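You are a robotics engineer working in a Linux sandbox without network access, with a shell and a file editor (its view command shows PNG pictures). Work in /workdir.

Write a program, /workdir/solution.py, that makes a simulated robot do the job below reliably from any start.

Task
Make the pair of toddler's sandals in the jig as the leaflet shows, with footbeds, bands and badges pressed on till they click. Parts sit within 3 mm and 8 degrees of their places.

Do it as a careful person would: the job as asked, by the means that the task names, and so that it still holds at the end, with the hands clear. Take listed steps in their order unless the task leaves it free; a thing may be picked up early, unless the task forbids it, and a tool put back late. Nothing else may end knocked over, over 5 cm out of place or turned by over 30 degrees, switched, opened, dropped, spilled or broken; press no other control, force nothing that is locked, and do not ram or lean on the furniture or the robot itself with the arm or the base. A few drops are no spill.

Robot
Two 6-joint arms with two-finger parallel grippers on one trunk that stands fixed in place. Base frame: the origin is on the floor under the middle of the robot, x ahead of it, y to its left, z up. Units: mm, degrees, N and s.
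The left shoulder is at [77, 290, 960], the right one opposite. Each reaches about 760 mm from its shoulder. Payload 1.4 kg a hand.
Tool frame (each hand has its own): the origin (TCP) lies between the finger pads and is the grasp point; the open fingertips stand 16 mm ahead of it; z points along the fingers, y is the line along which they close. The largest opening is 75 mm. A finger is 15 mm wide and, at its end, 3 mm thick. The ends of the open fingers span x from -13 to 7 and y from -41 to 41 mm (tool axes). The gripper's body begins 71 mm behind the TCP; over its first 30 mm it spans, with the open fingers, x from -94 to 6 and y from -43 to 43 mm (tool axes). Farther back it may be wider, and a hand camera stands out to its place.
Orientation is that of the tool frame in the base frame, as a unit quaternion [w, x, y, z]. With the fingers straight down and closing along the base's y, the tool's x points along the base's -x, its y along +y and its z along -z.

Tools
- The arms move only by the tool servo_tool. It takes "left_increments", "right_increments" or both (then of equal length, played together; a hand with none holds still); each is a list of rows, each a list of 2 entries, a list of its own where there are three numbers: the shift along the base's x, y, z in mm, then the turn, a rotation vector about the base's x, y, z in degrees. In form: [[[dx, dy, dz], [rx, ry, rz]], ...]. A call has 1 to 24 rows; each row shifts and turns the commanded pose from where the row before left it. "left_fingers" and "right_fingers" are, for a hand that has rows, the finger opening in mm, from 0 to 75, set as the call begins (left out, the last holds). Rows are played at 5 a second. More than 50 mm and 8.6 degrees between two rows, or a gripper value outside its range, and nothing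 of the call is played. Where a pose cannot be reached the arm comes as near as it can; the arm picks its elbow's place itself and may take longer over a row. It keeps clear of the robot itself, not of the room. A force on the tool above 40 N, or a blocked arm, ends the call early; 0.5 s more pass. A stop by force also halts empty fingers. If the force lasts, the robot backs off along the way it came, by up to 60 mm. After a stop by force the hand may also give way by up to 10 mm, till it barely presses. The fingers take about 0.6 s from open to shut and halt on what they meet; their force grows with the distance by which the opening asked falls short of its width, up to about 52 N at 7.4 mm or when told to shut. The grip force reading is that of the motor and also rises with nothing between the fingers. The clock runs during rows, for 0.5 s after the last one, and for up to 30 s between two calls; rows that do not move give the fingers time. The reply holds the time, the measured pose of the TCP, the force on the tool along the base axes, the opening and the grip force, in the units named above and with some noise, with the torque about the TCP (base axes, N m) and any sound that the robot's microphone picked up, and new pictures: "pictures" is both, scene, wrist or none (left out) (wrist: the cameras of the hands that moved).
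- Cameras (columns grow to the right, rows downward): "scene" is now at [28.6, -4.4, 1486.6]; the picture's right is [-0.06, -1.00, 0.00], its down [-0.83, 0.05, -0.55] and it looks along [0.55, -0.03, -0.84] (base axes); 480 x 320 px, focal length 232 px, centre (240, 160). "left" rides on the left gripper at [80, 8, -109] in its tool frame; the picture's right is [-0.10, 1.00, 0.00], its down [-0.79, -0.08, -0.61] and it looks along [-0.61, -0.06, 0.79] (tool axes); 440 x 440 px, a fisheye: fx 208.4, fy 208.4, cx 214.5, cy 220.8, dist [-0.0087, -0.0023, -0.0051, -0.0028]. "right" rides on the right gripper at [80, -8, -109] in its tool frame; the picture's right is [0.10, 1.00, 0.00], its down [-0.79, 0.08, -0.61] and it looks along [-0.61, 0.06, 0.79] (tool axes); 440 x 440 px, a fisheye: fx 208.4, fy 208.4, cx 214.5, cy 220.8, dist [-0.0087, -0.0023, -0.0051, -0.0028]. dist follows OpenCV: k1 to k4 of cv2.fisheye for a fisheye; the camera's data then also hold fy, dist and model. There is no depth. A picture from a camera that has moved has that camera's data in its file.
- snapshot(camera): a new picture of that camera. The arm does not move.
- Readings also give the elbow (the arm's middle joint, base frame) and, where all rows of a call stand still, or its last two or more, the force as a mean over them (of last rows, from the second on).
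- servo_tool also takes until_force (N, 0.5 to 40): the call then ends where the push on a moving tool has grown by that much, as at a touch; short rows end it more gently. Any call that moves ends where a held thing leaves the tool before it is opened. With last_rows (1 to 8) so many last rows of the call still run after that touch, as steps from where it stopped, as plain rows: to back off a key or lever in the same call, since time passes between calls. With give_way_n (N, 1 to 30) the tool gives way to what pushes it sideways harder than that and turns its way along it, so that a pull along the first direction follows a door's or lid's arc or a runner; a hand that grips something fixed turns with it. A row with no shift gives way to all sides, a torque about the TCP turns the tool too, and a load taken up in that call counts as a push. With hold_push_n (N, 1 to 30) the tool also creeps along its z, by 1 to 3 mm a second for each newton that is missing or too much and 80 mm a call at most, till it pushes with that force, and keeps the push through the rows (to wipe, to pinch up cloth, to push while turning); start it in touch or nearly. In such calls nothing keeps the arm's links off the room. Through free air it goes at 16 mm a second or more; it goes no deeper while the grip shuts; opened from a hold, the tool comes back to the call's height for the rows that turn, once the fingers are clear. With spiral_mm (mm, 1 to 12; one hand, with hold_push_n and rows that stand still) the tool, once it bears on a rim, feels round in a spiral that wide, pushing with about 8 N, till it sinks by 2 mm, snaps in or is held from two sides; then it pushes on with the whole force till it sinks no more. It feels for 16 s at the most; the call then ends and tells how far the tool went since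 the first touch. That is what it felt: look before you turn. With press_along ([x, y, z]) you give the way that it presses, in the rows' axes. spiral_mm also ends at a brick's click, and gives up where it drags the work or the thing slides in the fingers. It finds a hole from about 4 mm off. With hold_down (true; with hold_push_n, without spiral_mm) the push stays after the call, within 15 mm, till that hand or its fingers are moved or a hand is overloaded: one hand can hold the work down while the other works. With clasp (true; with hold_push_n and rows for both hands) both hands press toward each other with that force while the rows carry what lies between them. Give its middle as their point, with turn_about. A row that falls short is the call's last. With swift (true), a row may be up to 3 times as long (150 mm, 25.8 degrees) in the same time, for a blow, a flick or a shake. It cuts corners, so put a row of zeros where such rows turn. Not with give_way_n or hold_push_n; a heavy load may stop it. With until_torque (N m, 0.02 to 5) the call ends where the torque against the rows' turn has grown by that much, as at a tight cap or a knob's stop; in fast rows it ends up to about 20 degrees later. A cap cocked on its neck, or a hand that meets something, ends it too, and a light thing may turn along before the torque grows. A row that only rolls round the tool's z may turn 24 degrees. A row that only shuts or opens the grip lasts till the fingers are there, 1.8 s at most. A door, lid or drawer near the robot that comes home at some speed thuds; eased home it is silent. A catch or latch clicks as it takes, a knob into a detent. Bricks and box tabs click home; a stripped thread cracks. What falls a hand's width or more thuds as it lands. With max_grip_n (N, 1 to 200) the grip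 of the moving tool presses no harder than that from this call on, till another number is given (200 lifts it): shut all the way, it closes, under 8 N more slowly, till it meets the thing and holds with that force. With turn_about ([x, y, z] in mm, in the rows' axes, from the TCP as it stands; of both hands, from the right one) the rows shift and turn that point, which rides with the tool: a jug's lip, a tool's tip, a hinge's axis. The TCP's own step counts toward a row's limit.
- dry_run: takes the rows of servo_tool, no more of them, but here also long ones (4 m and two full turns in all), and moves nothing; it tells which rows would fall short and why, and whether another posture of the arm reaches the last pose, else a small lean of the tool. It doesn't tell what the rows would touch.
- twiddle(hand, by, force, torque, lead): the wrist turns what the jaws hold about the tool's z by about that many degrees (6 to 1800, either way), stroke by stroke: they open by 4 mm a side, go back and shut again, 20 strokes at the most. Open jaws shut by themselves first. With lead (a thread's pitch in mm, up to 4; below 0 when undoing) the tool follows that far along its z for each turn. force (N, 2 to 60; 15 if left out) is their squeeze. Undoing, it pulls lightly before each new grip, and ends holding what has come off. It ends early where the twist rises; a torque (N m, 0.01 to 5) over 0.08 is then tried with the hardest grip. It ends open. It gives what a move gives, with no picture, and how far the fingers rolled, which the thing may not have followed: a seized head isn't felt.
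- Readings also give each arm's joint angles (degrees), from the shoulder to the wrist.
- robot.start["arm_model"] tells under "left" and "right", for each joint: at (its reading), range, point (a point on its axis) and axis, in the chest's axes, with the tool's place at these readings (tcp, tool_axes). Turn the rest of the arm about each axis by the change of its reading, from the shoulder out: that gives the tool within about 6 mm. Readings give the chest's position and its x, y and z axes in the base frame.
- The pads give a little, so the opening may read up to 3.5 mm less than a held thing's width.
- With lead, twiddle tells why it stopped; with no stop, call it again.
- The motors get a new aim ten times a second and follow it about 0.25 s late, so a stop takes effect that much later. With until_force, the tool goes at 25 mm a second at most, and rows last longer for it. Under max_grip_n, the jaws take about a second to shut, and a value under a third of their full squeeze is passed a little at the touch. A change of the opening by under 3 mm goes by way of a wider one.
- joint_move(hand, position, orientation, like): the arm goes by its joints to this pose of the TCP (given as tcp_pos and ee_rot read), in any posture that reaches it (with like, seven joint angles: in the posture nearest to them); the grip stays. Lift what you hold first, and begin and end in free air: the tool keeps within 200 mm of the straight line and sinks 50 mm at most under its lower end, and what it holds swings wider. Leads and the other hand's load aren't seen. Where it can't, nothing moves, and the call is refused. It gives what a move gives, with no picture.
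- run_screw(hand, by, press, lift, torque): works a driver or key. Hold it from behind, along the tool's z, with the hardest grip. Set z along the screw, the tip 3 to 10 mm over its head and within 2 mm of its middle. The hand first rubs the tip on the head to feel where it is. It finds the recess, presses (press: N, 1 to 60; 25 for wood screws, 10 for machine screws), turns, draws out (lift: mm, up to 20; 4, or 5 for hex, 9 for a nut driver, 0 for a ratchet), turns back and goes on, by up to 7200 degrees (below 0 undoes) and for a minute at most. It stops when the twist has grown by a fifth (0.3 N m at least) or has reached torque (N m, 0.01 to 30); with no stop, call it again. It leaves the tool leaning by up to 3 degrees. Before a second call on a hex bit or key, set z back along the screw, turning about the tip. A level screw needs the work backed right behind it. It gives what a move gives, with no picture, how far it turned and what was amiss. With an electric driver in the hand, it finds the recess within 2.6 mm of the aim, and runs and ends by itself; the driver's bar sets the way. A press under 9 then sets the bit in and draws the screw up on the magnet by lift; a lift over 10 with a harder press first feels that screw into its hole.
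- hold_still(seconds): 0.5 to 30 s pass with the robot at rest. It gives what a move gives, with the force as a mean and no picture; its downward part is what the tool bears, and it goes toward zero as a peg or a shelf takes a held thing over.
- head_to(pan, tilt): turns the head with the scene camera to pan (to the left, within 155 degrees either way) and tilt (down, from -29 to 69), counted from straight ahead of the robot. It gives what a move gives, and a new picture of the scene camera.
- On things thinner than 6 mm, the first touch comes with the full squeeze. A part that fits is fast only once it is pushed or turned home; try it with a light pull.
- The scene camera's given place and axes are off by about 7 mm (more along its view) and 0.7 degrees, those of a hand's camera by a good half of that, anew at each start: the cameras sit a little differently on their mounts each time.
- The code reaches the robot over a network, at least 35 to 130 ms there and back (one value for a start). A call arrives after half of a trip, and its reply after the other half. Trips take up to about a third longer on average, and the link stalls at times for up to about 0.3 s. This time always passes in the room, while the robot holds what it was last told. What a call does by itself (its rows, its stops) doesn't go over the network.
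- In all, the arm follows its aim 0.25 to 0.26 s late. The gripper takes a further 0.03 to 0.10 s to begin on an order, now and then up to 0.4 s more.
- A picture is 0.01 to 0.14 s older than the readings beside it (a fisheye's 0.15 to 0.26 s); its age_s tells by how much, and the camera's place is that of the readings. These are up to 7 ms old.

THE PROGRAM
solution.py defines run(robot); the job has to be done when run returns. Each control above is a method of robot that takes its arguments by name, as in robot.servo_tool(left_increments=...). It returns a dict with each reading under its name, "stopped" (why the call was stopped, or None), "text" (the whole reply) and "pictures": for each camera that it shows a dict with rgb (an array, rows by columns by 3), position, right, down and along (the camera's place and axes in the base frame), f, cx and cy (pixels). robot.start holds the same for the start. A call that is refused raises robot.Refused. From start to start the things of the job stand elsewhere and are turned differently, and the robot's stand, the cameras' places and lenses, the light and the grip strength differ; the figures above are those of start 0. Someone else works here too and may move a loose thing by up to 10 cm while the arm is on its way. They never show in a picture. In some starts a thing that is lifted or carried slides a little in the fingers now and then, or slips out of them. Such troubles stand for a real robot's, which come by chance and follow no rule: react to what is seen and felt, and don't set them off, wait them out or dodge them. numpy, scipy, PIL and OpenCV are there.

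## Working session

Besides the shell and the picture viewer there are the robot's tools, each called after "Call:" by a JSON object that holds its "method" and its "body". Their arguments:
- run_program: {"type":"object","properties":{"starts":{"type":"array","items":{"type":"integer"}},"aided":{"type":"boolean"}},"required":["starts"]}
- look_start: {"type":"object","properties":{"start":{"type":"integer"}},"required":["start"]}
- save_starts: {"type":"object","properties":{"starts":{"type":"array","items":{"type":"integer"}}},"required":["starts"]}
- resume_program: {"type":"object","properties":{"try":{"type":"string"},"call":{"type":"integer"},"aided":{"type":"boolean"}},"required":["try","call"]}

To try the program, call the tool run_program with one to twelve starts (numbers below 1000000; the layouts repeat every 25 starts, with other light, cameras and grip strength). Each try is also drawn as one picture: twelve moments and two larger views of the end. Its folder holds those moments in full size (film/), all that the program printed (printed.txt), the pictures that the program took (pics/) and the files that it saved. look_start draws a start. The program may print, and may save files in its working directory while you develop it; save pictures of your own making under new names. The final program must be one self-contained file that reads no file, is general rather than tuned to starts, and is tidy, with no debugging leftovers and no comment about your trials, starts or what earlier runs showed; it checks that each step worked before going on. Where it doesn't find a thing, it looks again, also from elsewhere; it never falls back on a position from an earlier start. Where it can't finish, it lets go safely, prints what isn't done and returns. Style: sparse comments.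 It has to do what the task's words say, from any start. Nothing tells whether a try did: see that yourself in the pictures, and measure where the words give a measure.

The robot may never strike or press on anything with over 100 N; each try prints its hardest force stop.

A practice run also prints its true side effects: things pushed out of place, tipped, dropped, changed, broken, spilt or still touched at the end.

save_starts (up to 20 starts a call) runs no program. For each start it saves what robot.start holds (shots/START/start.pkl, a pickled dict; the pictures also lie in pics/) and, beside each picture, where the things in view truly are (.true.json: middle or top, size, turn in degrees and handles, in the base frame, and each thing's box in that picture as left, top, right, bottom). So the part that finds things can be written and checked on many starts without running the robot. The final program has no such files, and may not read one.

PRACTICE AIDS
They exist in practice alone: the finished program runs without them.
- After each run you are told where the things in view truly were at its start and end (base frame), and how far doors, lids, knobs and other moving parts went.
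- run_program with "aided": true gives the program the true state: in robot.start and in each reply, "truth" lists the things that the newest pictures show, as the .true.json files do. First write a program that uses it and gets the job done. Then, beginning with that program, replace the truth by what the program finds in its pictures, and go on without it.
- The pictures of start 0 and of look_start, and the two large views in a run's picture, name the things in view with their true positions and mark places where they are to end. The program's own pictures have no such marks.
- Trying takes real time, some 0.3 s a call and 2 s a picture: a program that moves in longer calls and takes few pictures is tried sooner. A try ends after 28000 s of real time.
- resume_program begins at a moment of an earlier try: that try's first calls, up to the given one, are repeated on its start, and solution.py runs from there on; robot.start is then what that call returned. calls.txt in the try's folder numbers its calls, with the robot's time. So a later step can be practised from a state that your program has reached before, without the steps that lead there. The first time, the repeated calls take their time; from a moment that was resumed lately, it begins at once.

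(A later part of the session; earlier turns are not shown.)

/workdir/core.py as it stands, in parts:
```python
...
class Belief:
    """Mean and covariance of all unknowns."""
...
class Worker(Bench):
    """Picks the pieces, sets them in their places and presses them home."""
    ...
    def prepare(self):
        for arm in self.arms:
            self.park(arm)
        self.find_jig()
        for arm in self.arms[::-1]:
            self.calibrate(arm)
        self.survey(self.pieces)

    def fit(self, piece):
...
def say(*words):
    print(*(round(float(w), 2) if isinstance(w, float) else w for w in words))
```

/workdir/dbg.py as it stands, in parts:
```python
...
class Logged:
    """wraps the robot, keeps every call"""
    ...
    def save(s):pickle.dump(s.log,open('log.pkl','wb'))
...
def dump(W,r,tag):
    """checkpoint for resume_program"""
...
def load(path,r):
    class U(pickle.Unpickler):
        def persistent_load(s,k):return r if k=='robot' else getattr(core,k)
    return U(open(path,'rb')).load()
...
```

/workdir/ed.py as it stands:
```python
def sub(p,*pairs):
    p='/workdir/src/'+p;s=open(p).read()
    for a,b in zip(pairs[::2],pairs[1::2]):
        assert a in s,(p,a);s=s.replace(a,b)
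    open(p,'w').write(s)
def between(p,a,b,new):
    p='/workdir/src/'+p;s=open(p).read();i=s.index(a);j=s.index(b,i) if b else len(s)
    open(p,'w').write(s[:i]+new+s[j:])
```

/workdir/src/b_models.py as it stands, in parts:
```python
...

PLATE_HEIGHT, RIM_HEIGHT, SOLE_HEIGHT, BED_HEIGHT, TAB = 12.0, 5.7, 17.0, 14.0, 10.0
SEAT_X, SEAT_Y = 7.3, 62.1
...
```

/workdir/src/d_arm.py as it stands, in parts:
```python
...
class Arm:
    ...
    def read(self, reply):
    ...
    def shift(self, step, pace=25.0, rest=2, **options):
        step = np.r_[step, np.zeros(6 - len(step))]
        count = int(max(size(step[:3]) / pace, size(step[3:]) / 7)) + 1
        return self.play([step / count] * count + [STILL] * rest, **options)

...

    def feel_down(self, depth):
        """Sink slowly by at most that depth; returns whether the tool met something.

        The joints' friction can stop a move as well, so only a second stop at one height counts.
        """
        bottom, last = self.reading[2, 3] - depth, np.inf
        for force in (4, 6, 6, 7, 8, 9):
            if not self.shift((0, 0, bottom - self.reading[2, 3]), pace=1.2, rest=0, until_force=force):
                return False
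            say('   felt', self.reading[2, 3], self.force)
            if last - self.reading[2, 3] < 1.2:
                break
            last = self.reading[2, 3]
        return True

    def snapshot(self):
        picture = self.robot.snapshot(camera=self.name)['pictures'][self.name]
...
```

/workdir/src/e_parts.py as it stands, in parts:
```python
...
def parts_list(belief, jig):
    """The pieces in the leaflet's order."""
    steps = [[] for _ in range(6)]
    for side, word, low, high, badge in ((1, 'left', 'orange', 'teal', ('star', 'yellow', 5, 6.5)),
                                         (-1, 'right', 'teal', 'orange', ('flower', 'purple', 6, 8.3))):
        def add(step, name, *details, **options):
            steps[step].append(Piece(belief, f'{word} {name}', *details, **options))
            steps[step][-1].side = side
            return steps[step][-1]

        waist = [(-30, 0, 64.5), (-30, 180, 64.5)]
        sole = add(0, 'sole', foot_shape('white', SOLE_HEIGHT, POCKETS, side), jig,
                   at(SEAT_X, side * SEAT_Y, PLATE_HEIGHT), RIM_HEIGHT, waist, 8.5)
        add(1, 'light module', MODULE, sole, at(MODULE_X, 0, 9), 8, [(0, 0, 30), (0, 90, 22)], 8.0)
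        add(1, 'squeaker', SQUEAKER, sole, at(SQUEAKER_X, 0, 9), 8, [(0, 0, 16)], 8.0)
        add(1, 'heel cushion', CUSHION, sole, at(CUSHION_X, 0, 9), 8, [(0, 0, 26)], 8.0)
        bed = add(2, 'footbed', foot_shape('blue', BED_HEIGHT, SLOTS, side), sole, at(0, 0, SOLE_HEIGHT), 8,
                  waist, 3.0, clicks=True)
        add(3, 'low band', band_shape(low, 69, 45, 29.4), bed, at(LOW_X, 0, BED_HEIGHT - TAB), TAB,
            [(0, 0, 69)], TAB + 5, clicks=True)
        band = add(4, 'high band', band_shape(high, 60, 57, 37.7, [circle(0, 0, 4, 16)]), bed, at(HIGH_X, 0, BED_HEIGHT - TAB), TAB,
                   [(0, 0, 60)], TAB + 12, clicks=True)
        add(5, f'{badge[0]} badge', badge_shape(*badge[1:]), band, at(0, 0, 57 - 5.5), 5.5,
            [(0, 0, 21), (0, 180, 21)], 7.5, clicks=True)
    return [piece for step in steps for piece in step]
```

```bash
cd /workdir && cat src/f_bench.py
```

```text
# ---------------------------------------------------------------- the bench

WALL = 540.0
BADGE_SPACING = 61.0


class Bench:
    """What is known about the jig and the things around it, and the looking that tells it."""

    def __init__(self, robot):
        self.robot, self.belief = robot, Belief()
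        self.arms = [Arm(robot, self.belief, name) for name in ('left', 'right')]
        self.pieces, self.fixed, self.obstacles = [], [], []
        self.busy = self.jig = self.leaflet = None

    def park(self, arm):
        self.go(arm, arm.rest, width=75)

    def go(self, arm, T, **options):
        """Take the hand to T over everything on the bench and round the leaflet."""
        tops = [put(p.pose(), p.shape.corners)[:, 2].max() for p in self.known() if not p.holder]
        load = put(arm.held.local(), arm.held.shape.corners) if arm.held else np.zeros((0, 3))
        points = np.vstack([hand_points(75), load])
        hang = T[2, 3] - put(T, points)[:, 2].min()
        arm.travel(T, max(tops + [TABLE + 65]) + 25 + hang, lambda P: self.inside(put(P, points)) > 15, **options)

    def inside(self, points):
        """How far the points keep from the wall and the leaflet."""
        if self.jig is None:
            return np.inf
        return min(WALL - put(inv(self.jig), points)[:, 1].max(), LEAFLET.distance(self.leaflet, points) - 6)

    def use(self, arm):
        """Get the other arm out of the way."""
        if self.busy not in (None, arm):
            self.park(self.busy)
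        self.busy = arm

    def find_jig(self):
        for pan in (None, 0, 25, -25):
            reply = self.robot.snapshot(camera='scene') if pan is None else self.robot.head_to(pan=pan, tilt=58)
            rgb = reply['pictures']['scene']['rgb'] + 1.0
            view = View(reply['pictures']['scene'], np.median(rgb / rgb.sum(axis=2, keepdims=True), axis=(0, 1)))
            score, T = self.match_plate(view, [])
            if score > 0.7:
                return self.set_jig(T, view)
        raise Trouble('the jig is not in sight')

    def match_plate(self, view, solids):
        found = [match_blob(view, blob, PLATE, EYE, TABLE, solids) for blob in view.blobs('wood', True) if blob.sum() > 600]
        score, T = max(found, key=lambda item: item[0], default=(0, EYE))
        return score, at(*T[:3, 3], wrap(heading(T), 180))

    def set_jig(self, T, view):
        self.jig = T
        self.fixed = [Part(self.belief, 'jig', PLATE, T)]
        self.fixed += [Part(self.belief, 'rim', rim_shape(side), T @ at(SEAT_X, side * SEAT_Y, PLATE_HEIGHT))
                       for side in (1, -1)]
        self.pieces = parts_list(self.belief, self.fixed[0])
        for arm in self.arms:
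            arm.pivot = T
        self.arms[0].rest = hand_pose((270, min(T[1, 3] + WALL - 130, 480), 1020), 10, 8)
        # The leaflet's stand is what hides the bench behind the jig.
        grid = np.mgrid[0:view.light.shape[1]:2, 0:view.light.shape[0]:2].reshape(2, -1).T
        x, y = put(inv(T), view.on_level(grid, TABLE))[:, :2].T
        grid = grid[(x > 120) & (x < 340) & (np.abs(y) < 330)]
        rays, seen = view.rays(grid), view.like('table')[grid[:, 1], grid[:, 0]] < 0.5
        p = climb(lambda p: overlap(LEAFLET.blocks(T @ at(p[0], p[1], 0, p[2]), view.T[:3, 3], rays), seen),
                  np.array([255.0, 0, 0]), (2, 3, 0.6), (4,) * 7 + (2, 2, 2, 1, 1, 1))[1]
        self.leaflet = T @ at(p[0], p[1], 0, p[2])

    def viewpoint(self, arm, point, distance, swing, lean, roll=0.0):
        """A tool pose whose camera has the point in clear view, below the fingers."""
        azimuth = np.degrees(np.arctan2(point[1] - 300 * arm.side, point[0] - 60))
        return hand_pose(point, azimuth + swing, lean, roll) @ pose(np.array([0.24, 0, -0.97]) * distance - (80, 0, -109))

    def calibrate(self, arm):
        """Learn the camera's mount from the fingers and the arm's errors from views of the jig."""
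        self.use(arm)
        centre = put(self.jig, (-10, 0, PLATE_HEIGHT))
        views = [self.viewpoint(arm, centre, *choice) for choice in itertools.product(
            (280, 240), (0, -35, 35, -70, 70), (5, 15, 25, 35, 45), (0, -12, 12))]
        views = [T for T in views if arm.reaches(T, 10) and T[2, 3] > TABLE + 115 and self.room(T, 75) > 40]
        for k in range(6):
            T = views[0] if k == 0 else max(views, key=lambda T: arm.doubt(T) - 8 * T[2, 2])
            self.go(arm, T)
            view = arm.snapshot()
            if k < 2:
                track(arm, view, [], reaches=(12, 10, 8, 6, 4, 3, 2, 2), fingers=True)
            if k == 0:
                score, T = self.match_plate(view, arm.solids())
                if score > 0.6:
                    self.belief.x[arm.stand] += gap(T, self.jig)
            track(arm, view, self.fixed[:1], self.fixed, reaches=(24, 18, 12, 8, 6, 4, 3, 2))
            track(arm, view, self.fixed[1:], fingers=k > 1)

    def known(self):
        return [piece for piece in self.pieces if piece.base is not None]

    def room(self, T, width, ignore=()):
        """How far a hand at T keeps from the wall, the leaflet, the bench and the things on it."""
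        points = put(T, hand_points(round(width)))
        gaps = [self.inside(points), points[hand_points(round(width))[:, 2] < -30, 2].min() - TABLE]
        for shape, where in [(p.shape, p.pose()) for p in self.known() + self.fixed[:1] if p not in ignore] + self.obstacles:
            if size(where[:2, 3] - T[:2, 3]) < 260:
                gaps.append(shape.distance(where, points))
        return min(gaps)

    def look_at(self, point, distance, arm=None):
        """Bring a camera to where it sees the point well; returns that arm and the view."""
        near = sorted(self.arms, key=lambda a: abs(point[1] - 300 * a.side) - 150 * (a is self.busy))
        for arm in [arm] if arm else near:
            for farther, lean, swing in itertools.product((0, 50, 110), (8, 16, 24, 32, 40, 48), (0, -25, 25, -50, 50)):
                T = self.viewpoint(arm, point, distance + farther, swing, lean)
                if arm.reaches(T, 8) and T[2, 3] > TABLE + 75 and self.room(T, 75) > 20:
                    self.use(arm)
                    self.go(arm, T, width=75)
                    return arm, arm.snapshot()
        raise Trouble('no camera gets a view of that place')

    def on_bench(self, point):
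        x, y, _ = put(inv(self.jig), point)
        return -260 < x < 300 and -535 < y < 530 and LEAFLET.distance(self.leaflet, [point]) > -5

    def sightings(self, arm, view, shapes, near=None, within=np.inf):
        """Score, shape and pose for each blob in the view that may be one of the shapes."""
        found, solids = [], arm.solids()
        for colour in {shape.colour for shape in shapes}:
            for blob in view.blobs(colour, colour not in ('teal', 'orange')):
                pixel = np.argwhere(blob).mean(axis=0)[::-1]
                point = view.on_level(pixel, TABLE + 15)
                area = blob.sum() * (size(point - view.T[:3, 3]) / view.focal[0]) ** 2
                if not self.on_bench(point) or (near is not None and size(point[:2] - near[:2]) > within):
                    continue
                for shape in shapes:
                    if shape.colour == colour and 0.2 < area / shape.radius ** 2 < 5:
                        score, T = match_blob(view, blob, shape, EYE, TABLE + shape.floor, solids)
                        if score > 0.5:
                            found.append((score, shape, T))
        return found

    def survey(self, wanted):
        """Look over the whole bench and give each wanted piece the blob that fits it best."""
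        found = []
        for y, x in ((380, -130), (380, 110), (170, 110), (130, -130), (-130, -130), (-170, 110), (-390, 110), (-390, -130)):
            arm, view = self.look_at(put(self.jig, (x, y, 0)), 300)
            for score, shape, T in self.sightings(arm, view, {piece.shape for piece in wanted}):
                pixels = view.project(put(T, shape.corners))
                shown = np.mean(view.shows(pixels) & ~hidden(view.T[:3, 3], view.rays(pixels), np.inf, arm.solids()))
                found.append((score, shape, T, shown ** 3 / size(T[:3, 3] - view.T[:3, 3]) ** 2))
        places = []
        for item in sorted(found, key=lambda item: -item[3] * item[0] ** 6):
            same = [p for p in places if p[0][1].colour == item[1].colour
                    and size(put(p[0][2], p[0][1].middle) - put(item[2], item[1].middle)) < 12 + 0.4 * item[1].radius]
            same[0].append(item) if same else places.append([item])
        flowers = [place[0][2][:2, 3] for place in places if place[0][1].colour == 'purple']
        offers = []
        for k, place in enumerate(places):
            for piece in wanted:
                items = [item for item in place if item[1] is piece.shape]
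                if items:
                    score = np.average([item[0] for item in items], weights=[item[3] + 1e-12 for item in items])
                    T = items[0][2]
                    if piece.shape.floor:
                        # The badges stand side by side in their holder.
                        score += 0.3 * any(abs(size(T[:2, 3] - flower) - BADGE_SPACING) < 9 for flower in flowers)
                    offers.append((score + 2e-5 * piece.side * put(inv(self.jig), T[:3, 3])[1], k, piece, T))
        taken = set()
        for score, k, piece, T in sorted(offers, key=lambda offer: -offer[0]):
            if not {k, piece} & taken:
                taken |= {k, piece}
                self.sight(piece, T, score)

    def sight(self, piece, T, score):
        if piece.shape.floor:
            T = at(*T[:3, 3], heading(self.jig))
        piece.locate(T, (6, 6, 0.2, 0.1, 0.1, 8 * bool(piece.shape.period)))
        piece.score = score

    def confirm(self, arm, view, piece):
        """Fit a loose piece to the view, where it is believed to lie or else where its colour shows."""
        saved, others = self.belief.save(), self.known() + self.fixed
        near = size(piece.centre()[:2] - self.jig[:2, 3]) < 260
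        parts = [piece] + self.fixed[:int(near)]
        share = track(arm, view, parts, others, (9, 6, 4, 3, 2, 2))[piece] or 0
        say('confirm', piece.name, share, piece.centre())
        if share > 0.6:
            return
        self.belief.restore(saved)
        rivals = [p.centre() for p in self.known() if p is not piece and p.shape.colour == piece.shape.colour]
        found = [item for item in self.sightings(arm, view, [piece.shape], piece.centre(), 170)
                 if all(size(put(item[2], piece.shape.middle) - rival) > 18 for rival in rivals)]
        if found:
            score, _, T = max(found, key=lambda item: item[0])
            self.sight(piece, T, score)
            share = track(arm, view, parts, others, (9, 6, 4, 3, 2, 2))[piece] or 0
            say('confirm again', piece.name, score, share, piece.centre())
            if share > 0.5:
                return
            self.belief.restore(saved)
        piece.base = None
        raise Trouble(f'the {piece.name} is not where it was')
```

```bash
cd /workdir && cat src/g_work.py && cat exp.py sol_dev.py build.py
```

```text
# ---------------------------------------------------------------- the work

HOVER = 22.0
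IN_HAND = (0.5, 0.25, 0.5, 0.5, 0.6, 0.5)


class Worker(Bench):
    """Picks the pieces, sets them in their places and presses them home."""

    def cost(self, arm, T, width, ignore):
        """How awkward it is to have the hand at T; infinite where it cannot be there."""
        if not (arm.reaches(T) and arm.reaches(lifted(T, 55))):
            return np.inf
        if size(T[:2, 3] - self.arms[arm.side > 0].rest[:2, 3]) < 270:
            return np.inf
        room = self.room(T, width, ignore)
        q, span = arm.joints(T)
        return np.inf if room < 1 else 6 / min(room, 12) + (q[5] / 110) ** 2 + max(span - 480, 0) / 30

    def cheapest(self, arm, where, piece, G, width, ignore):
        """The best of the piece's twin poses at a place for the grasp G, and its cost."""
        return min(((self.cost(arm, where @ twin @ G, width, ignore), where @ twin) for twin in piece.shape.twins()),
                   key=lambda item: item[0])

    def stack(self, piece):
        """The piece and all that it will rest on."""
        return [piece] + (self.stack(piece.support) if isinstance(piece, Piece) else [])

    def plan(self, piece):
        """The best arm and grasp that bring the piece to its place in one go."""
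        plans = []
        for arm, (G, width, lean) in itertools.product(self.arms, piece.grasps()):
            start, where = self.cheapest(arm, piece.pose(), piece, G, opening(width), [piece])
            if start < np.inf:
                end = self.cheapest(arm, piece.goal(), piece, G, min(width + 8, 75), self.stack(piece))[0]
                plans.append((start + end + abs(lean - 14) / 15, arm, inv(piece.pose()) @ where @ G, width))
        best = min(plans, key=lambda plan: plan[0], default=(np.inf,))
        return best[1:] if best[0] < np.inf else None

    def pick(self, piece, arm, G, width):
        self.use(arm)
        above, T = piece.shape.height - piece.tips, piece.pose() @ G

        def look():
            self.confirm(arm, arm.snapshot(), piece)
            moved = gap(T, piece.pose() @ G)
            if size(moved[:3]) > 15 or size(moved[3:]) > 12:
                raise Trouble(f'the {piece.name} has been moved')

        def sink(height):
            if arm.move(lifted(piece.pose() @ G, height), until_force=12):
                raise Trouble(f'the fingers met something beside the {piece.name}')

        self.go(arm, lifted(T, above + HOVER), width=opening(width))
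        look()
        sink(above + 5)
        if piece.shape.small:
            # A picture tells little about how far off a small thing is, so the fingertips feel for the bench.
            floor = TABLE + (HOLDER.height if piece.shape.floor else 0)
            if arm.feel_down(arm.tips() - floor + 12):
                say('touch', arm.tips() - floor, arm.force, arm.q)
                if abs(arm.tips() - floor) > 7:
                    raise Trouble(f'the fingers met something beside the {piece.name}')
                self.belief.measure(lambda x: arm.tips(x) - floor, 0.35)
            look()
        else:
            look()
            arm.settle(lifted(piece.pose() @ G, above + 4), 1.0)
            sink(0)
        arm.settle(piece.pose() @ G, 0.6)
        arm.play([STILL], width=0)
        say('grip', arm.width, width, gap(arm.tool(), piece.pose() @ G))
        if not -6 < arm.width - width < 3:
            raise Trouble(f'the fingers missed the {piece.name}')
        # The pads centre the piece and square it up; it keeps its place along them.
        off = gap(pose(PINCH), inv(arm.tool()) @ piece.pose() @ G @ pose(PINCH)) * (1, 0, 1, 0, 1, 0)
        piece.locate(nudge(pose(PINCH), off) @ pose(-PINCH) @ inv(G), IN_HAND, arm)
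        arm.held, arm.holding = piece, arm.width
        arm.shift((0, 0, 30))
        self.check_hold(arm, arm.snapshot())

    def check_hold(self, arm, view):
        """See that the piece is still in the fingers, and where."""
        piece = arm.held
        if arm.width < arm.holding - 6:
            raise Trouble(f'the {piece.name} slipped out')
        saved = self.belief.save()
        self.belief.loosen(piece.cells, (2, 0.3, 2, 0.5, 2, 0.5))
        loose = track(arm, view, [piece], reaches=(6, 5, 3, 2, 2))[piece] or 0
        after, step = self.belief.save(), self.belief.x[piece.cells].copy()
        self.belief.restore(saved)
        tight = track(arm, view, [piece], reaches=(3, 2, 2))[piece] or 0
        say('hold', piece.name, arm.width, 'loose', loose, step, 'tight', tight, self.belief.x[piece.cells])
        if loose > tight + 0.25:
            self.belief.restore(after)

    def watch(self, arm, reaches=(5, 4, 3, 2, 2)):
        """Look at the held piece and at the work under it."""
        view = arm.snapshot()
        self.check_hold(arm, view)
        parts = self.fixed + [p for p in self.pieces if p.done and p.grips[0][2] > 50 and not p.covered]
        shares = track(arm, view, parts, self.known(), reaches)
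        say('watch', {p.name: s and round(float(s), 2) for p, s in shares.items()}, self.belief.x[arm.local])

    def place(self, piece):
        arm = piece.holder
        where = self.cheapest(arm, piece.goal(), piece, inv(piece.local()), min(arm.width + 8, 75), self.stack(piece))[1]
        twin = inv(piece.goal()) @ where

        def target(height):
            return lifted(piece.goal() @ twin, height) @ inv(piece.local())

        def miss():
            return gap(piece.pose(), piece.goal() @ twin) * -1

        self.go(arm, target(piece.entry + HOVER))
        self.watch(arm, (9, 6, 4, 3, 2, 2))
        arm.move(target(piece.entry + 5))
        arm.settle(target(piece.entry + 4), 0.8, point=piece.local()[:3, 3])
        self.watch(arm)
        arm.settle(target(piece.entry + 2), 0.45, point=piece.local()[:3, 3])
        say('near', miss(), arm.force)
        met = arm.feel_down(miss()[2] + 8)
        say('down', met, miss(), arm.force, arm.clicks)
        if piece.clicks or miss()[2] > piece.entry - 3:
            self.watch(arm)
            say('seen', miss())
            arm.play([STILL], hold_push_n=20 if piece.clicks else 6, spiral_mm=3, press_along=[0, 0, -1])
            say('spiral', miss(), arm.force, arm.clicks)
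            for _ in range(6):
                if arm.force[2] < 5:
                    break
                arm.shift((0, 0, (arm.force[2] - 2) / 2))
                say('ease', miss(), arm.force)
        self.watch(arm)
        say('seen', miss())
        self.release(arm)
        piece.locate(piece.goal() @ twin, (0.6, 0.6, 1.0, 0.2, 0.2, 0.7))
        arm.shift((0, 0, piece.shape.height - piece.tips + 15))
        share = track(arm, arm.snapshot(), [piece] + self.fixed, self.known(), (5, 4, 3, 2, 2))[piece]
        say('placed', piece.name, share, miss())
        piece.done = True
        if piece.shape.colour == 'blue':
            piece.support.covered = True

    def release(self, arm):
        piece = arm.held
        arm.play([STILL], width=min(arm.width + 12, 75))
        piece.locate(piece.pose(), (1, 1, 1, 1, 1, 1))
        arm.held = None

    def prepare(self):
        for arm in self.arms:
            self.park(arm)
        self.find_jig()
        for arm in self.arms[::-1]:
            self.calibrate(arm)
        self.survey(self.pieces)

    def fit(self, piece):
        plan = self.plan(piece)
        if plan is None:
            raise Trouble(f'no grasp brings the {piece.name} to its place')
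        say('plan', piece.name, plan[0].name, plan[0].joints(piece.pose() @ plan[1])[0])
        self.pick(piece, *plan)
        self.place(piece)


def opening(width):
    return min(width + 18, 75)


def say(*words):
    print(*(round(float(w), 2) if isinstance(w, float) else w for w in words))
import sys; sys.path.insert(0,'/workdir')
from dbg import *
import traceback,contextlib
def harness(body):
  def run(robot):
    r=Logged(robot)
    with open('out.txt','w',buffering=1) as f,contextlib.redirect_stdout(f):
      try:
        if robot.start.get('time_s',1)>0:
            path=open('/workdir/resume.txt').read().strip();r.base=int(path[-8:-4]);W=load('/workdir/'+path,r);print('== checkpoint',r.base)
        else:
            W=Worker(r);W.prepare()
        body(W,r)
      except Exception:traceback.print_exc(file=f)
      finally:r.save()
  return run
import sys; sys.path.insert(0,'/workdir')
from exp import *
@harness
def run(W,r):
    for p in W.pieces:
        if not p.done:dump(W,r,p.name);W.fit(p)
import glob
open('/workdir/core.py','w').write(''.join(open(f).read() for f in sorted(glob.glob('/workdir/src/*.py'))))
```

```bash
cd /workdir && cat dbg.py show.py ed.py tab.py && cat resume.txt && ls runs runs/017_start4 && cat runs/017_start4/out.txt | tail -80
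```

```text
import sys,pickle,time
sys.path.insert(0,'/workdir')
import core
from core import *
from PIL import Image
np.set_printoptions(precision=2,suppress=True,linewidth=190)
def tile(ims,cols,out='/workdir/v/a.png'):
    h=max(i.shape[0] for i in ims);w=max(i.shape[1] for i in ims)
    W=np.zeros((h*((len(ims)+cols-1)//cols),w*min(cols,len(ims)),3),np.uint8)
    for k,i in enumerate(ims): W[(k//cols)*h:(k//cols)*h+i.shape[0],(k%cols)*w:(k%cols)*w+i.shape[1]]=i
    Image.fromarray(W).save(out)
def overlay(arm,view,parts,k=2,fingers=False,others=()):
    im=cv2.resize(np.uint8(np.clip(view.image,0,255)),None,fx=k,fy=k,interpolation=cv2.INTER_CUBIC)
    E=[(p.shape.colour,p.pose(),visible_edges(view,p.shape,p.pose(),arm.solids()+[(o.shape,o.pose()) for o in (*parts,*others) if o is not p and o.name!='jig'])) for p in parts]
    if fingers:E.append(('dark',arm.tool(),finger_edges(arm.width)))
    for c,T,(P,D,O,S,W) in E:
        if len(P)<2:continue
        uv,n=view.normals(put(T,P),D@T[:3,:3].T,O@T[:3,:3].T);d,f=view.seek_edges(uv,n,2,c,S)
        for u,nn,dd,ff in zip(uv,n,d,f):
            a=((u+.5)*k-.5)*8
            cv2.circle(im,tuple(np.int32(a)),7,(0,255,0) if ff else (255,0,255),-1,cv2.LINE_AA,3)
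            if ff and abs(dd)>.35:cv2.line(im,tuple(np.int32(a)),tuple(np.int32(a+nn*dd*k*8*3)),(255,0,0),1,cv2.LINE_AA,3)
    return im[::-1,::-1]
class Fake:
    def __init__(s,start):s.start=start
    def snapshot(s,camera):return s.start
class Logged:
    """wraps the robot, keeps every call"""
    def __init__(s,r):s.base=0;s.r=r;s.start=r.start;s.Refused=r.Refused;s.log=[('start',{},r.start)]
    def __getattr__(s,n):
        def f(**k):
            o=getattr(s.r,n)(**k);s.log.append((n,k,o))
            ex=[l for l in o['text'].split('\n') if not l.startswith(('left_','right_','time_s','chest','head pan','left joints allow','right joints allow','pictures','stops so'))]
            if ex and n!='snapshot':print("   #",len(s.log)-1+s.base,*[e[:400] for e in ex])
            return o
        return f
    def save(s):pickle.dump(s.log,open('log.pkl','wb'))
def truth_of(o):
    return {(t['name'],tuple(t['centre'])):t for t in o.get('truth',[])}
def report(B,start):
    sys.path.insert(0,'/workdir');from tab import things
    T=things(start%25);b=[t['centre'] for t in T if 'star' in t['name']][0];J=at(b[0]+176,b[1]+30.6,740)
    for p in B.pieces:
        if p.base is None:print(p.name,'NOT FOUND');continue
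        M=J@inv(B.jig)@p.pose();c=put(M,p.shape.middle);key=p.name.split()[-1]
        C=[t for t in T if key in t['name'] and (key!='band' or p.shape.colour in t['name'] and p.name.split()[1] in t['name']) and (key not in('sole','footbed') or p.name.split()[0] in t['name']) and (key!='badge' or p.name.split()[1] in t['name'])]
        if not C:print(p.name,c,'no truth');continue
        t=min(C,key=lambda t:size(c-t['centre']));print(f'{p.name:20s} {p.score:.2f}',c-t['centre'],round(wrap(heading(M)-t['yaw']-90,p.shape.period or 1),1))
class Replay:
    def __init__(s,L):s.L=L;s.start=L[0][2];s.i=0;s.Refused=RuntimeError
    def __getattr__(s,n):
        def f(**k):
            s.i+=1
            if s.i>=len(s.L):raise EOFError
            assert s.L[s.i][0]==n,(s.i,n,s.L[s.i][0]);return s.L[s.i][2]
        return f
import io,os,glob
def dump(W,r,tag):
    """checkpoint for resume_program"""
    class P(pickle.Pickler):
        def persistent_id(s,o):
            if o is r:return 'robot'
            for n in ('PLATE','HOLDER','LEAFLET','MODULE','SQUEAKER','CUSHION','EYE'):
                if o is getattr(core,n):return n
    n=len(r.log)-1+getattr(r,'base',0)
    with open(f'ck_{n:04d}.pkl','wb') as f:P(f).dump(W)
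    print(f'== checkpoint {n} {tag}')
def load(path,r):
    class U(pickle.Unpickler):
        def persistent_load(s,k):return r if k=='robot' else getattr(core,k)
    return U(open(path,'rb')).load()
def wire(view,items,k=4,half=70,centre=None):
    im=cv2.resize(np.uint8(np.clip(view.image,0,255)),None,fx=k,fy=k,interpolation=cv2.INTER_CUBIC)
    for P,c in items:
        for u in view.project(P):
            if np.all(np.abs(u)<1000):cv2.circle(im,tuple(np.int32(((u+.5)*k-.5)*8)),6,c,-1,cv2.LINE_AA,3)
    im=im[::-1,::-1];c=np.int32((439-view.project(centre))*k) if centre is not None else np.array([222,225])*k
    c=np.clip(c,half*k,(440-half)*k)
    return np.ascontiguousarray(im[c[1]-half*k:c[1]+half*k,c[0]-half*k:c[0]+half*k])
def scene_wire(W,arm,view,k=4,half=70):
    items=[(put(arm.tool(),finger_edges(arm.width)[0]),(0,255,255))]
    for p in W.known()+W.fixed:
        if size(p.centre()-arm.tool()[:3,3])<170:
            E=visible_edges(view,p.shape,p.pose(),arm.solids()+[(o.shape,o.pose()) for o in W.known() if o is not p])
            if len(E[0]):items.append((put(p.pose(),E[0]),(255,255,0) if p.holder else (255,0,255)))
    return wire(view,items,k,half)
def replay(run,ck,until,show=(),k=4,half=70,cols=3,step=None):
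    """re-run the present code on a log from a checkpoint; overlays at the listed calls"""
    import re
    d=glob.glob(f'/workdir/runs/{run}*')[0];L=pickle.load(open(d+'/log.pkl','rb'))
    base=int(re.search(r'checkpoint (\d+)',open(d+'/out.txt').read())[1]) if L[0][2].get('time_s',1)>0 else 0
    ims=[];last={}
    class R(Replay):
        def __getattr__(s,n):
            f=Replay.__getattr__(s,n)
            def g(**kw):
                if s.i+base in show and last:
                    im=scene_wire(W,last['arm'],last['view'],k,half);cv2.putText(im,str(s.i+base),(4,18),0,.6,(255,255,0),2);ims.append(im)
                if s.i+base>=until:raise EOFError
                return f(**kw)
            return g
    r=R(L);r.i=ck-base
    W=load(f'{d}/ck_{ck:04d}.pkl',r) if ck else Worker(r)
    snap=Arm.snapshot
    def spy(a):
        v=snap(a);last.update(arm=a,view=v);return v
    Arm.snapshot=spy
    try:
        if step:step(W)
        else:
            if not ck:W.prepare()
            for p in W.pieces:
                if not p.done:W.fit(p)
    except EOFError:pass
    finally:Arm.snapshot=snap
    if ims:tile(ims,cols)
    return W,last,L,base
import sys,pickle,glob,cv2,numpy as np
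from PIL import Image
# show.py run from to [cols] [zoom] [half]
d=glob.glob(f'runs/{sys.argv[1]}*')[0];L=pickle.load(open(d+'/log.pkl','rb'))
import re
m=re.search(r'checkpoint (\d+)',open(d+'/out.txt').read());base=int(m[1]) if L[0][2].get('time_s',1)>0 else 0
a,b=int(sys.argv[2]),int(sys.argv[3]);cols,k,h=[float(x) for x in (sys.argv[4:]+['4','2','100'][len(sys.argv[4:]):])];h=int(h);cols=int(cols)
ims=[]
for i,(n,kw,r) in enumerate(L):
    if a<=i+base<=b and n in('snapshot','head_to') and i:
        for c,p in r['pictures'].items():
            im=p['rgb']
            if c!='scene':im=im[::-1,::-1][max(225-h,0):225+h,max(222-h,0):222+h]
            im=cv2.resize(np.ascontiguousarray(im),None,fx=k,fy=k,interpolation=cv2.INTER_CUBIC);cv2.putText(im,f'{i+base} {c[0]}',(4,18),0,.6,(255,255,0),2);ims.append(im)
H=max(i.shape[0] for i in ims);Wd=max(i.shape[1] for i in ims)
W=np.zeros((H*((len(ims)+cols-1)//cols),Wd*min(cols,len(ims)),3),np.uint8)
for j,i in enumerate(ims): W[(j//cols)*H:(j//cols)*H+i.shape[0],(j%cols)*Wd:(j%cols)*Wd+i.shape[1]]=i
Image.fromarray(W).save('v/a.png')
def sub(p,*pairs):
    p='/workdir/src/'+p;s=open(p).read()
    for a,b in zip(pairs[::2],pairs[1::2]):
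        assert a in s,(p,a);s=s.replace(a,b)
    open(p,'w').write(s)
def between(p,a,b,new):
    p='/workdir/src/'+p;s=open(p).read();i=s.index(a);j=s.index(b,i) if b else len(s)
    open(p,'w').write(s[:i]+new+s[j:])
import json,pickle,glob,numpy as np
import sys
def things(s):
    out={}
    for c in ['scene','left','right']:
        for t in json.load(open(f'/workdir/shots/{s}/pics/000_{c}.true.json'))['things']:
            out[(t['name'],tuple(t['centre']))]=t
    return list(out.values())
if __name__=='__main__':
    for s in list(range(27))+[50]:
        T=things(s)
        ab={'left sandal sole':'LS','right sandal sole':'RS','heel cushion':'hc','squeaker':'sq','light module':'lm','left sandal footbed':'LF','right sandal footbed':'RF','orange low sandal band':'OL','teal high sandal band':'TH','teal low sandal band':'TL','orange high sandal band':'OH','yellow star badge':'YS','purple flower badge':'PF'}
        print(s,len(T),' '.join(f"{ab.get(t['name'],t['name'])}({t['centre'][0]:.0f},{t['centre'][1]:.0f},{t['yaw']:.0f})" for t in T), set(t['foot_top_z'][0] for t in T), set(t['tilt'] for t in T))
runs/016_start4/ck_0109.pkl
runs:
002_start1
004_start2
005_start2
006_start2
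007_start2
008_start4
009_start4
010_start7
011_start4
012_start4
013_start4
014_start4
015_start4
016_start4
017_start4

runs/017_start4:
calls.txt
ck_0109.pkl
ck_0147.pkl
ck_0184.pkl
ck_0214.pkl
film
film.png
log.pkl
out.txt
pics
printed.txt
solution.py
down True [ 0.41  0.88  1.72  0.13 -0.05  0.28] [-1.6  0.9  1.2] 0
hold left light module 28.6 loose 0.53 [-2.4   0.1  -1.72  0.02  0.62 -0.37] tight 0.23 [ 0.46  0.03  0.04  0.02  0.76 -0.18]
watch {'jig': 0.95, 'rim': 0.2, 'left sole': 0.98, 'right sole': 1.0} [-0.   -0.69 -0.05  0.08 -0.06 -0.03]
seen [ 2.76  0.8   4.59  0.04 -0.01  0.46]
placed left light module 0.6 [ 0.37 -0.59  1.36  0.02 -0.   -0.48]
== checkpoint 147 left squeaker
plan left squeaker left [-31.13  45.37  90.9   30.93  83.49 -33.19]
confirm left squeaker 1.0 [445.47 522.63 748.  ]
   # 151 stopped in row 5 (left hand): the force on the tool changed by as much as was asked; the commanded pose now lies on the row's line, as far along as the tool got
   felt 776.3 [-1.6 -1.2  0.5]
   # 152 stopped in row 19 (left hand): the force on the tool changed by as much as was asked; the commanded pose now lies on the row's line, as far along as the tool got
   felt 758.6 [-0.8  0.2  1.7]
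   # 153 stopped in row 6 (left hand): the force on the tool changed by as much as was asked; the commanded pose now lies on the row's line, as far along as the tool got
   felt 758.6 [-0.5  0.6  3.1]
touch 0.19 [-0.5  0.6  3.1] [-30.86  46.46  90.75  30.35  83.41 -33.26]
confirm left squeaker 1.0 [445.53 522.59 748.01]
grip 14.6 16 [ 1.72  0.92  2.26  0.06 -0.13 -0.  ]
hold left squeaker 14.6 loose 0.79 [-0.46 -0.08 -0.38  0.07  0.58 -0.01] tight 0.78 [-0.41 -0.05 -0.28  0.05  0.01 -0.01]
hold left squeaker 14.6 loose 1.0 [-0.39 -0.03 -0.15  0.09  0.37 -0.02] tight 1.0 [-0.37 -0.02 -0.24  0.07  0.05 -0.01]
watch {'jig': 0.99, 'rim': 0.26, 'left sole': 1.0, 'right sole': 1.0} [-0.34 -0.62 -0.16 -0.17 -0.11 -0.11]
hold left squeaker 14.6 loose 1.0 [-0.09 -0.14 -0.33  0.23  0.56 -0.04] tight 1.0 [-0.32 -0.05 -0.22  0.14  0.09 -0.02]
watch {'jig': 0.99, 'rim': 0.21, 'left sole': 0.99, 'right sole': 1.0} [ 0.08  0.14 -0.21 -0.14 -0.14  0.06]
near [-1.4   0.27  8.63  0.06  0.12 -0.06] [ 2.1 -1.2  0.7]
   # 179 stopped in row 8 (left hand): the force on the tool changed by as much as was asked; the commanded pose now lies on the row's line, as far along as the tool got
   felt 790.0 [-0.5  0.8  1.8]
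   # 180 stopped in row 5 (left hand): the force on the tool changed by as much as was asked; the commanded pose now lies on the row's line, as far along as the tool got
   felt 789.8 [ 1.5 -0.9  2.8]
down True [-0.56  0.35  3.54  0.02 -0.12  0.03] [ 1.5 -0.9  2.8] 0
hold left squeaker 14.6 loose 0.74 [-1.18 -0.09 -0.57  0.13  0.64 -0.02] tight 0.52 [-0.31 -0.06 -0.22  0.15  0.09 -0.03]
watch {'jig': 0.98, 'rim': 0.18, 'left sole': 0.97, 'right sole': 1.0} [ 0.26  0.41 -0.41 -0.07 -0.05  0.04]
seen [-0.35  0.7   3.26  0.07 -0.03  0.02]
placed left squeaker 0.9 [ 0.3  -0.5   1.14  0.02  0.   -0.01]
== checkpoint 184 left heel cushion
plan left heel cushion left [-26.26  52.02  78.21  35.46  87.37 -13.65]
confirm left heel cushion 0.99 [494.36 507.3  748.  ]
   # 188 stopped in row 3 (left hand): the force on the tool changed by as much as was asked; the commanded pose now lies on the row's line, as far along as the tool got
   felt 776.5 [ 1.9  0.9 -0.5]
   # 189 stopped in row 20 (left hand): the force on the tool changed by as much as was asked; the commanded pose now lies on the row's line, as far along as the tool got
   felt 759.3 [0.6 0.3 0.6]
   # 190 stopped in row 5 (left hand): the force on the tool changed by as much as was asked; the commanded pose now lies on the row's line, as far along as the tool got
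   felt 758.9 [2.1 0.5 2.6]
touch -0.03 [2.1 0.5 2.6] [-25.91  52.91  78.37  34.53  87.34 -13.55]
confirm left heel cushion 0.98 [494.49 507.37 747.99]
grip 24.3 26 [-1.06 -0.32 -1.66 -0.14  0.21 -0.14]
hold left heel cushion 24.3 loose 1.0 [-0.87  0.09 -0.04 -0.15 -1.25  0.04] tight 1.0 [-0.69  0.08 -0.39 -0.07 -0.24  0.03]
hold left heel cushion 24.3 loose 0.85 [-0.72  0.05 -0.19 -0.15 -1.37  0.04] tight 0.84 [-0.69  0.08 -0.37 -0.12 -0.36  0.04]
watch {'jig': 0.94, 'rim': None, 'left sole': 0.98, 'right sole': 1.0} [-0.29 -0.08 -0.12 -0.16 -0.13  0.05]
hold left heel cushion 24.3 loose 0.95 [-0.59 -0.01 -0.3  -0.19 -0.2   0.06] tight 0.95 [-0.67  0.05 -0.35 -0.14 -0.36  0.04]
watch {'jig': 0.98, 'rim': 0.23, 'left sole': 0.98, 'right sole': 1.0} [ 0.28  0.76 -0.4  -0.05 -0.1   0.2 ]
near [-0.05  0.12  9.54 -0.07  0.13 -0.05] [-0.5  0.8  0.7]
   # 209 stopped in row 9 (left hand): the force on the tool changed by as much as was asked; the commanded pose now lies on the row's line, as far along as the tool got
   felt 791.6 [ 2.3 -2.   2.4]
   # 210 stopped in row 5 (left hand): the force on the tool changed by as much as was asked; the commanded pose now lies on the row's line, as far along as the tool got
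   felt 791.4 [-2.3  0.2  1.3]
down True [ 0.76  0.21  1.27 -0.05 -0.22 -0.05] [-2.3  0.2  1.3] 0
hold left heel cushion 24.3 loose 0.79 [-1.35 -0.31 -1.31 -0.07  2.25  0.01] tight 0.58 [-0.68  0.06 -0.35 -0.13 -0.51  0.05]
watch {'jig': 0.98, 'rim': 0.26, 'left sole': 0.97, 'right sole': 1.0} [ 0.39  0.6  -0.34 -0.13 -0.05  0.17]
seen [ 0.96  0.04  1.26 -0.23 -0.31 -0.06]
placed left heel cushion 0.97 [ 0.87  0.05  1.52  0.    0.01 -0.01]
== checkpoint 214 right light module
plan right light module left [ 59.86  66.27  51.75  34.38  75.55 -30.66]
confirm right light module 0.8 [ 347.52 -207.68  747.72]
   # 218 stopped in row 9 (left hand): the force on the tool changed by as much as was asked; the commanded pose now lies on the row's line, as far along as the tool got
   felt 777.0 [ 1.3 -2.4 -0.4]
   # 219 stopped in row 2 (left hand): the force on the tool changed by as much as was asked; the commanded pose now lies on the row's line, as far along as the tool got
   felt 777.3 [ 0.9 -2.2 -0.1]
touch 10.29 [ 0.9 -2.2 -0.1] [ 59.98  66.43  50.41  35.83  75.56 -30.86]
Traceback (most recent call last):
  File "/workdir/exp.py", line 13, in run
    body(W,r)
    ~~~~^^^^^
  File "solution.py", line 6, in run
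    if not p.done:dump(W,r,p.name);W.fit(p)
                                   ~~~~~^^^
  File "/workdir/core.py", line 1286, in fit
    self.pick(piece, *plan)
    ~~~~~~~~~^^^^^^^^^^^^^^
  File "/workdir/core.py", line 1184, in pick
    raise Trouble(f'the fingers met something beside the {piece.name}')
core.Trouble: the fingers met something beside the right light module
```

View /workdir/start0/pics/000_scene.png

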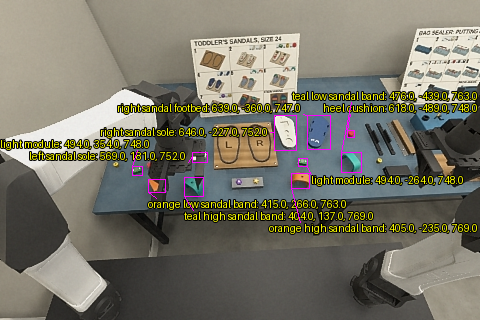

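```bash
cd /workdir && cat > /tmp/e.py <<'EOF'
import sys; sys.path.insert(0,'/workdir')
from ed import *
between('d_arm.py','    def feel_down','    def snapshot','''    def feel_down(self, depth):
        """Sink slowly by at most that depth; returns whether the tool met something.

        The joints' friction can stop a move as well, so only a second stop at one height counts.
        """
        bottom, last = self.reading[2, 3] - depth, np.inf
        for force in (6, 9, 9, 10, 11, 12):
            if not self.shift((0, 0, bottom - self.reading[2, 3]), pace=1.5, rest=0, until_force=force):
                return False
            say('   felt', self.reading[2, 3], self.force)
            if last - self.reading[2, 3] < 1.2:
                break
            last = self.reading[2, 3]
        return True

''')
sub('e_parts.py','0, 9), 8,','0, 10.5), 7,')
sub('b_models.py','12.0, 5.7, 17.0, 14.0','12.0, 5.7, 17.5, 14.0')
EOF
python3 /tmp/e.py && python3 build.py && cat > exp.py <<'EOF'
import sys; sys.path.insert(0,'/workdir')
from dbg import *
import traceback,contextlib
def refresh(W):
    for p,q in zip(W.pieces,parts_list(Belief(),W.fixed[0])):
        for k,v in vars(q).items():
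            if k in('shape','seat','entry','grips','tips','clicks') or not hasattr(p,k):setattr(p,k,v)
def harness(body):
  def run(robot):
    r=Logged(robot)
    with open('out.txt','w',buffering=1) as f,contextlib.redirect_stdout(f):
      try:
        if robot.start.get('time_s',1)>0:
            path=open('/workdir/resume.txt').read().strip();r.base=int(path[-8:-4]);W=load('/workdir/'+path,r);print('== checkpoint',r.base);refresh(W)
        else:
            W=Worker(r);W.prepare()
        body(W,r)
      except Exception:traceback.print_exc(file=f)
      finally:r.save()
  return run
EOF
cat > solution.py <<'EOF'
import sys; sys.path.insert(0,'/workdir')
from exp import *
@harness
def run(W,r):
    for p in W.pieces:
        if not p.done and p.side>0:dump(W,r,p.name);W.fit(p)
EOF
echo runs/017_start4/ck_0214.pkl > resume.txt
```

```text
(no output)
```

Call:
{"method": "resume_program", "body": {"try": "017_start4", "call": 214, "aided": true}}

```text
start 4: the program ran to its end; ended at 415 s after 34 calls; force stops 0; side effects: none; picture: runs/018_start4/film.png
truly, at the start (base frame, mm): left sandal sole middle [496.0, 248.0, 752.0], turned -89.0 degrees; heel cushion middle [488.0, 502.0, 748.0], turned 16.0 degrees; squeaker middle [438.0, 518.0, 748.0], turned -66.0 degrees; light module middle [604.0, 354.0, 748.0], turned 117.0 degrees; right sandal sole middle [421.0, -128.0, 752.0], turned -95.0 degrees; heel cushion middle [585.0, -405.0, 748.0], turned -98.0 degrees; squeaker middle [624.0, -341.0, 748.0], turned -93.0 degrees; light module middle [339.0, -208.0, 748.0], turned 179.0 degrees; left sandal footbed middle [484.0, 373.0, 747.0], turned -92.0 degrees; orange low sandal band middle [338.0, 287.0, 763.0],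 turned 158.0 degrees; teal high sandal band middle [305.0, 419.0, 769.0], turned -136.0 degrees; yellow star badge middle [315.0, 19.0, 759.0], turned -90.0 degrees; right sandal footbed middle [508.0, -241.0, 747.0], turned -93.0 degrees; teal low sandal band middle [329.0, -349.0, 763.0], turned 6.0 degrees; orange high sandal band middle [509.0, -409.0, 769.0], turned -47.0 degrees; purple flower badge middle [315.0, 80.0, 759.0], turned -90.0 degrees
truly, at the end (base frame, mm): left sandal sole middle [492.0, 112.0, 764.0], turned -90.0 degrees; right sandal sole middle [492.0, -12.0, 764.0], turned -90.0 degrees; heel cushion middle [585.0, -405.0, 748.0], turned -98.0 degrees; squeaker middle [624.0, -341.0, 748.0], turned -93.0 degrees; light module middle [339.0, -208.0, 748.0], turned 179.0 degrees; left sandal footbed middle [492.0, 112.0, 777.0], turned -90.0 degrees; orange low sandal band middle [338.0, 287.0, 763.0], turned 158.0 degrees; yellow star badge middle [315.0, 19.0, 759.0], turned -90.0 degrees; right sandal footbed middle [508.0, -241.0, 747.0], turned -93.0 degrees; teal low sandal band middle [329.0, -349.0, 763.0], turned 6.0 degrees; orange high sandal band middle [509.0, -409.0, 769.0], turned -47.0 degrees; purple flower badge middle [315.0, 80.0, 759.0], turned -90.0 degrees; sealer handle middle [330.0, -500.0, 751.0], turned -90.0 degrees; leaflet middle [753.0, 25.0, 873.0], turned -85.0 degrees; timer module middle [327.0, -600.0, 757.0], turned -90.0 degrees; clamp strip middle [490.0, -525.0, 753.0], turned 0.0 degrees
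```

```bash
cd /workdir && cat runs/018_start4/out.txt; python3 show.py 018 214 260 4 2 110
```

```text
== checkpoint 214
== checkpoint 214 left footbed
plan left footbed left [-10.66  39.82 102.67  23.31  87.3  -14.06]
confirm left footbed 1.0 [491.92 376.78 746.95]
confirm left footbed 1.0 [492.01 376.84 746.95]
grip 64.8 64.5 [-0.47 -0.42  0.48 -0.02 -0.09 -0.02]
hold left footbed 64.8 loose 1.0 [-0.14 -0.1  -0.51  0.07  0.03 -0.18] tight 1.0 [-0.18 -0.1  -0.35  0.04  0.02 -0.17]
hold left footbed 64.8 loose 0.93 [-0.32 -0.09 -0.21  0.02 -0.14 -0.07] tight 0.93 [-0.22 -0.1  -0.32  0.02 -0.03 -0.12]
watch {'jig': 0.9, 'rim': 0.36, 'left sole': 0.67, 'right sole': 1.0} [-0.81 -1.35 -0.24  0.09  0.21 -0.17]
hold left footbed 64.8 loose 0.95 [-0.2  -0.08 -0.42  0.04 -0.03 -0.13] tight 0.97 [-0.22 -0.09 -0.35  0.02 -0.03 -0.13]
watch {'jig': 0.9, 'rim': 0.33, 'left sole': 0.67, 'right sole': 1.0} [-0.62 -1.16  0.03  0.08  0.18 -0.18]
near [ 1.05 -0.51 10.46 -0.04 -0.1  -0.17] [-0.1 -0.1  1.2]
   # 240 stopped in row 7 (left hand): the force on the tool changed by as much as was asked; the commanded pose now lies on the row's line, as far along as the tool got
   felt 798.4 [-1.8  0.5  0.9]
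   # 241 stopped in row 8 (left hand): the force on the tool changed by as much as was asked; the commanded pose now lies on the row's line, as far along as the tool got
   felt 796.3 [-1.3  0.2  2.8]
   # 242 stopped in row 7 (left hand): the force on the tool changed by as much as was asked; the commanded pose now lies on the row's line, as far along as the tool got
   felt 796.1 [-0.9  0.3  2.4]
down True [-0.32 -0.46  4.89 -0.29 -0.11  0.05] [-0.9  0.3  2.4] 0
hold left footbed 64.8 loose 0.98 [-0.33 -0.06 -0.04  0.09 -3.63 -0.05] tight 0.69 [-0.24 -0.1  -0.35  0.01 -0.13 -0.12]
watch {'jig': 0.73, 'rim': 0.32, 'left sole': 0.71, 'right sole': 1.0} [-0.01 -0.94  0.44  0.11  0.09 -0.12]
seen [ 0.87 -0.47  6.97 -0.28 -3.78 -0.02]
   # 244 the left tool went since the first touch: [0.2, 0.4, -4.9] heard: snap stopped in row 1 (left hand): it sank and bears again, or is held from two sides; the commanded pose is now the measured one
spiral [ 1.18  0.13  1.64 -0.16 -3.9  -0.14] [-2.8  0.7  3.3] 0
hold left footbed 64.8 loose 0.98 [-0.6  -0.05 -0.43 -0.2   0.23 -0.08] tight 0.79 [-0.11 -0.04 -0.27  0.05 -3.23 -0.11]
watch {'jig': 0.62, 'rim': 0.26, 'left sole': 0.29, 'right sole': 1.0} [ 0.15 -1.12  0.76  0.09  0.03 -0.14]
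seen [ 1.05 -0.06  2.   -0.16 -3.56 -0.1 ]
placed left footbed 0.97 [-0.1  -0.26  0.37 -0.03  0.08 -0.15]
== checkpoint 248 left low band
Traceback (most recent call last):
  File "/workdir/exp.py", line 17, in run
    body(W,r)
    ~~~~^^^^^
  File "solution.py", line 6, in run
    if not p.done and p.side>0:dump(W,r,p.name);W.fit(p)
                                                ~~~~~^^^
  File "/workdir/core.py", line 1284, in fit
    raise Trouble(f'no grasp brings the {piece.name} to its place')
core.Trouble: no grasp brings the left low band to its place
```

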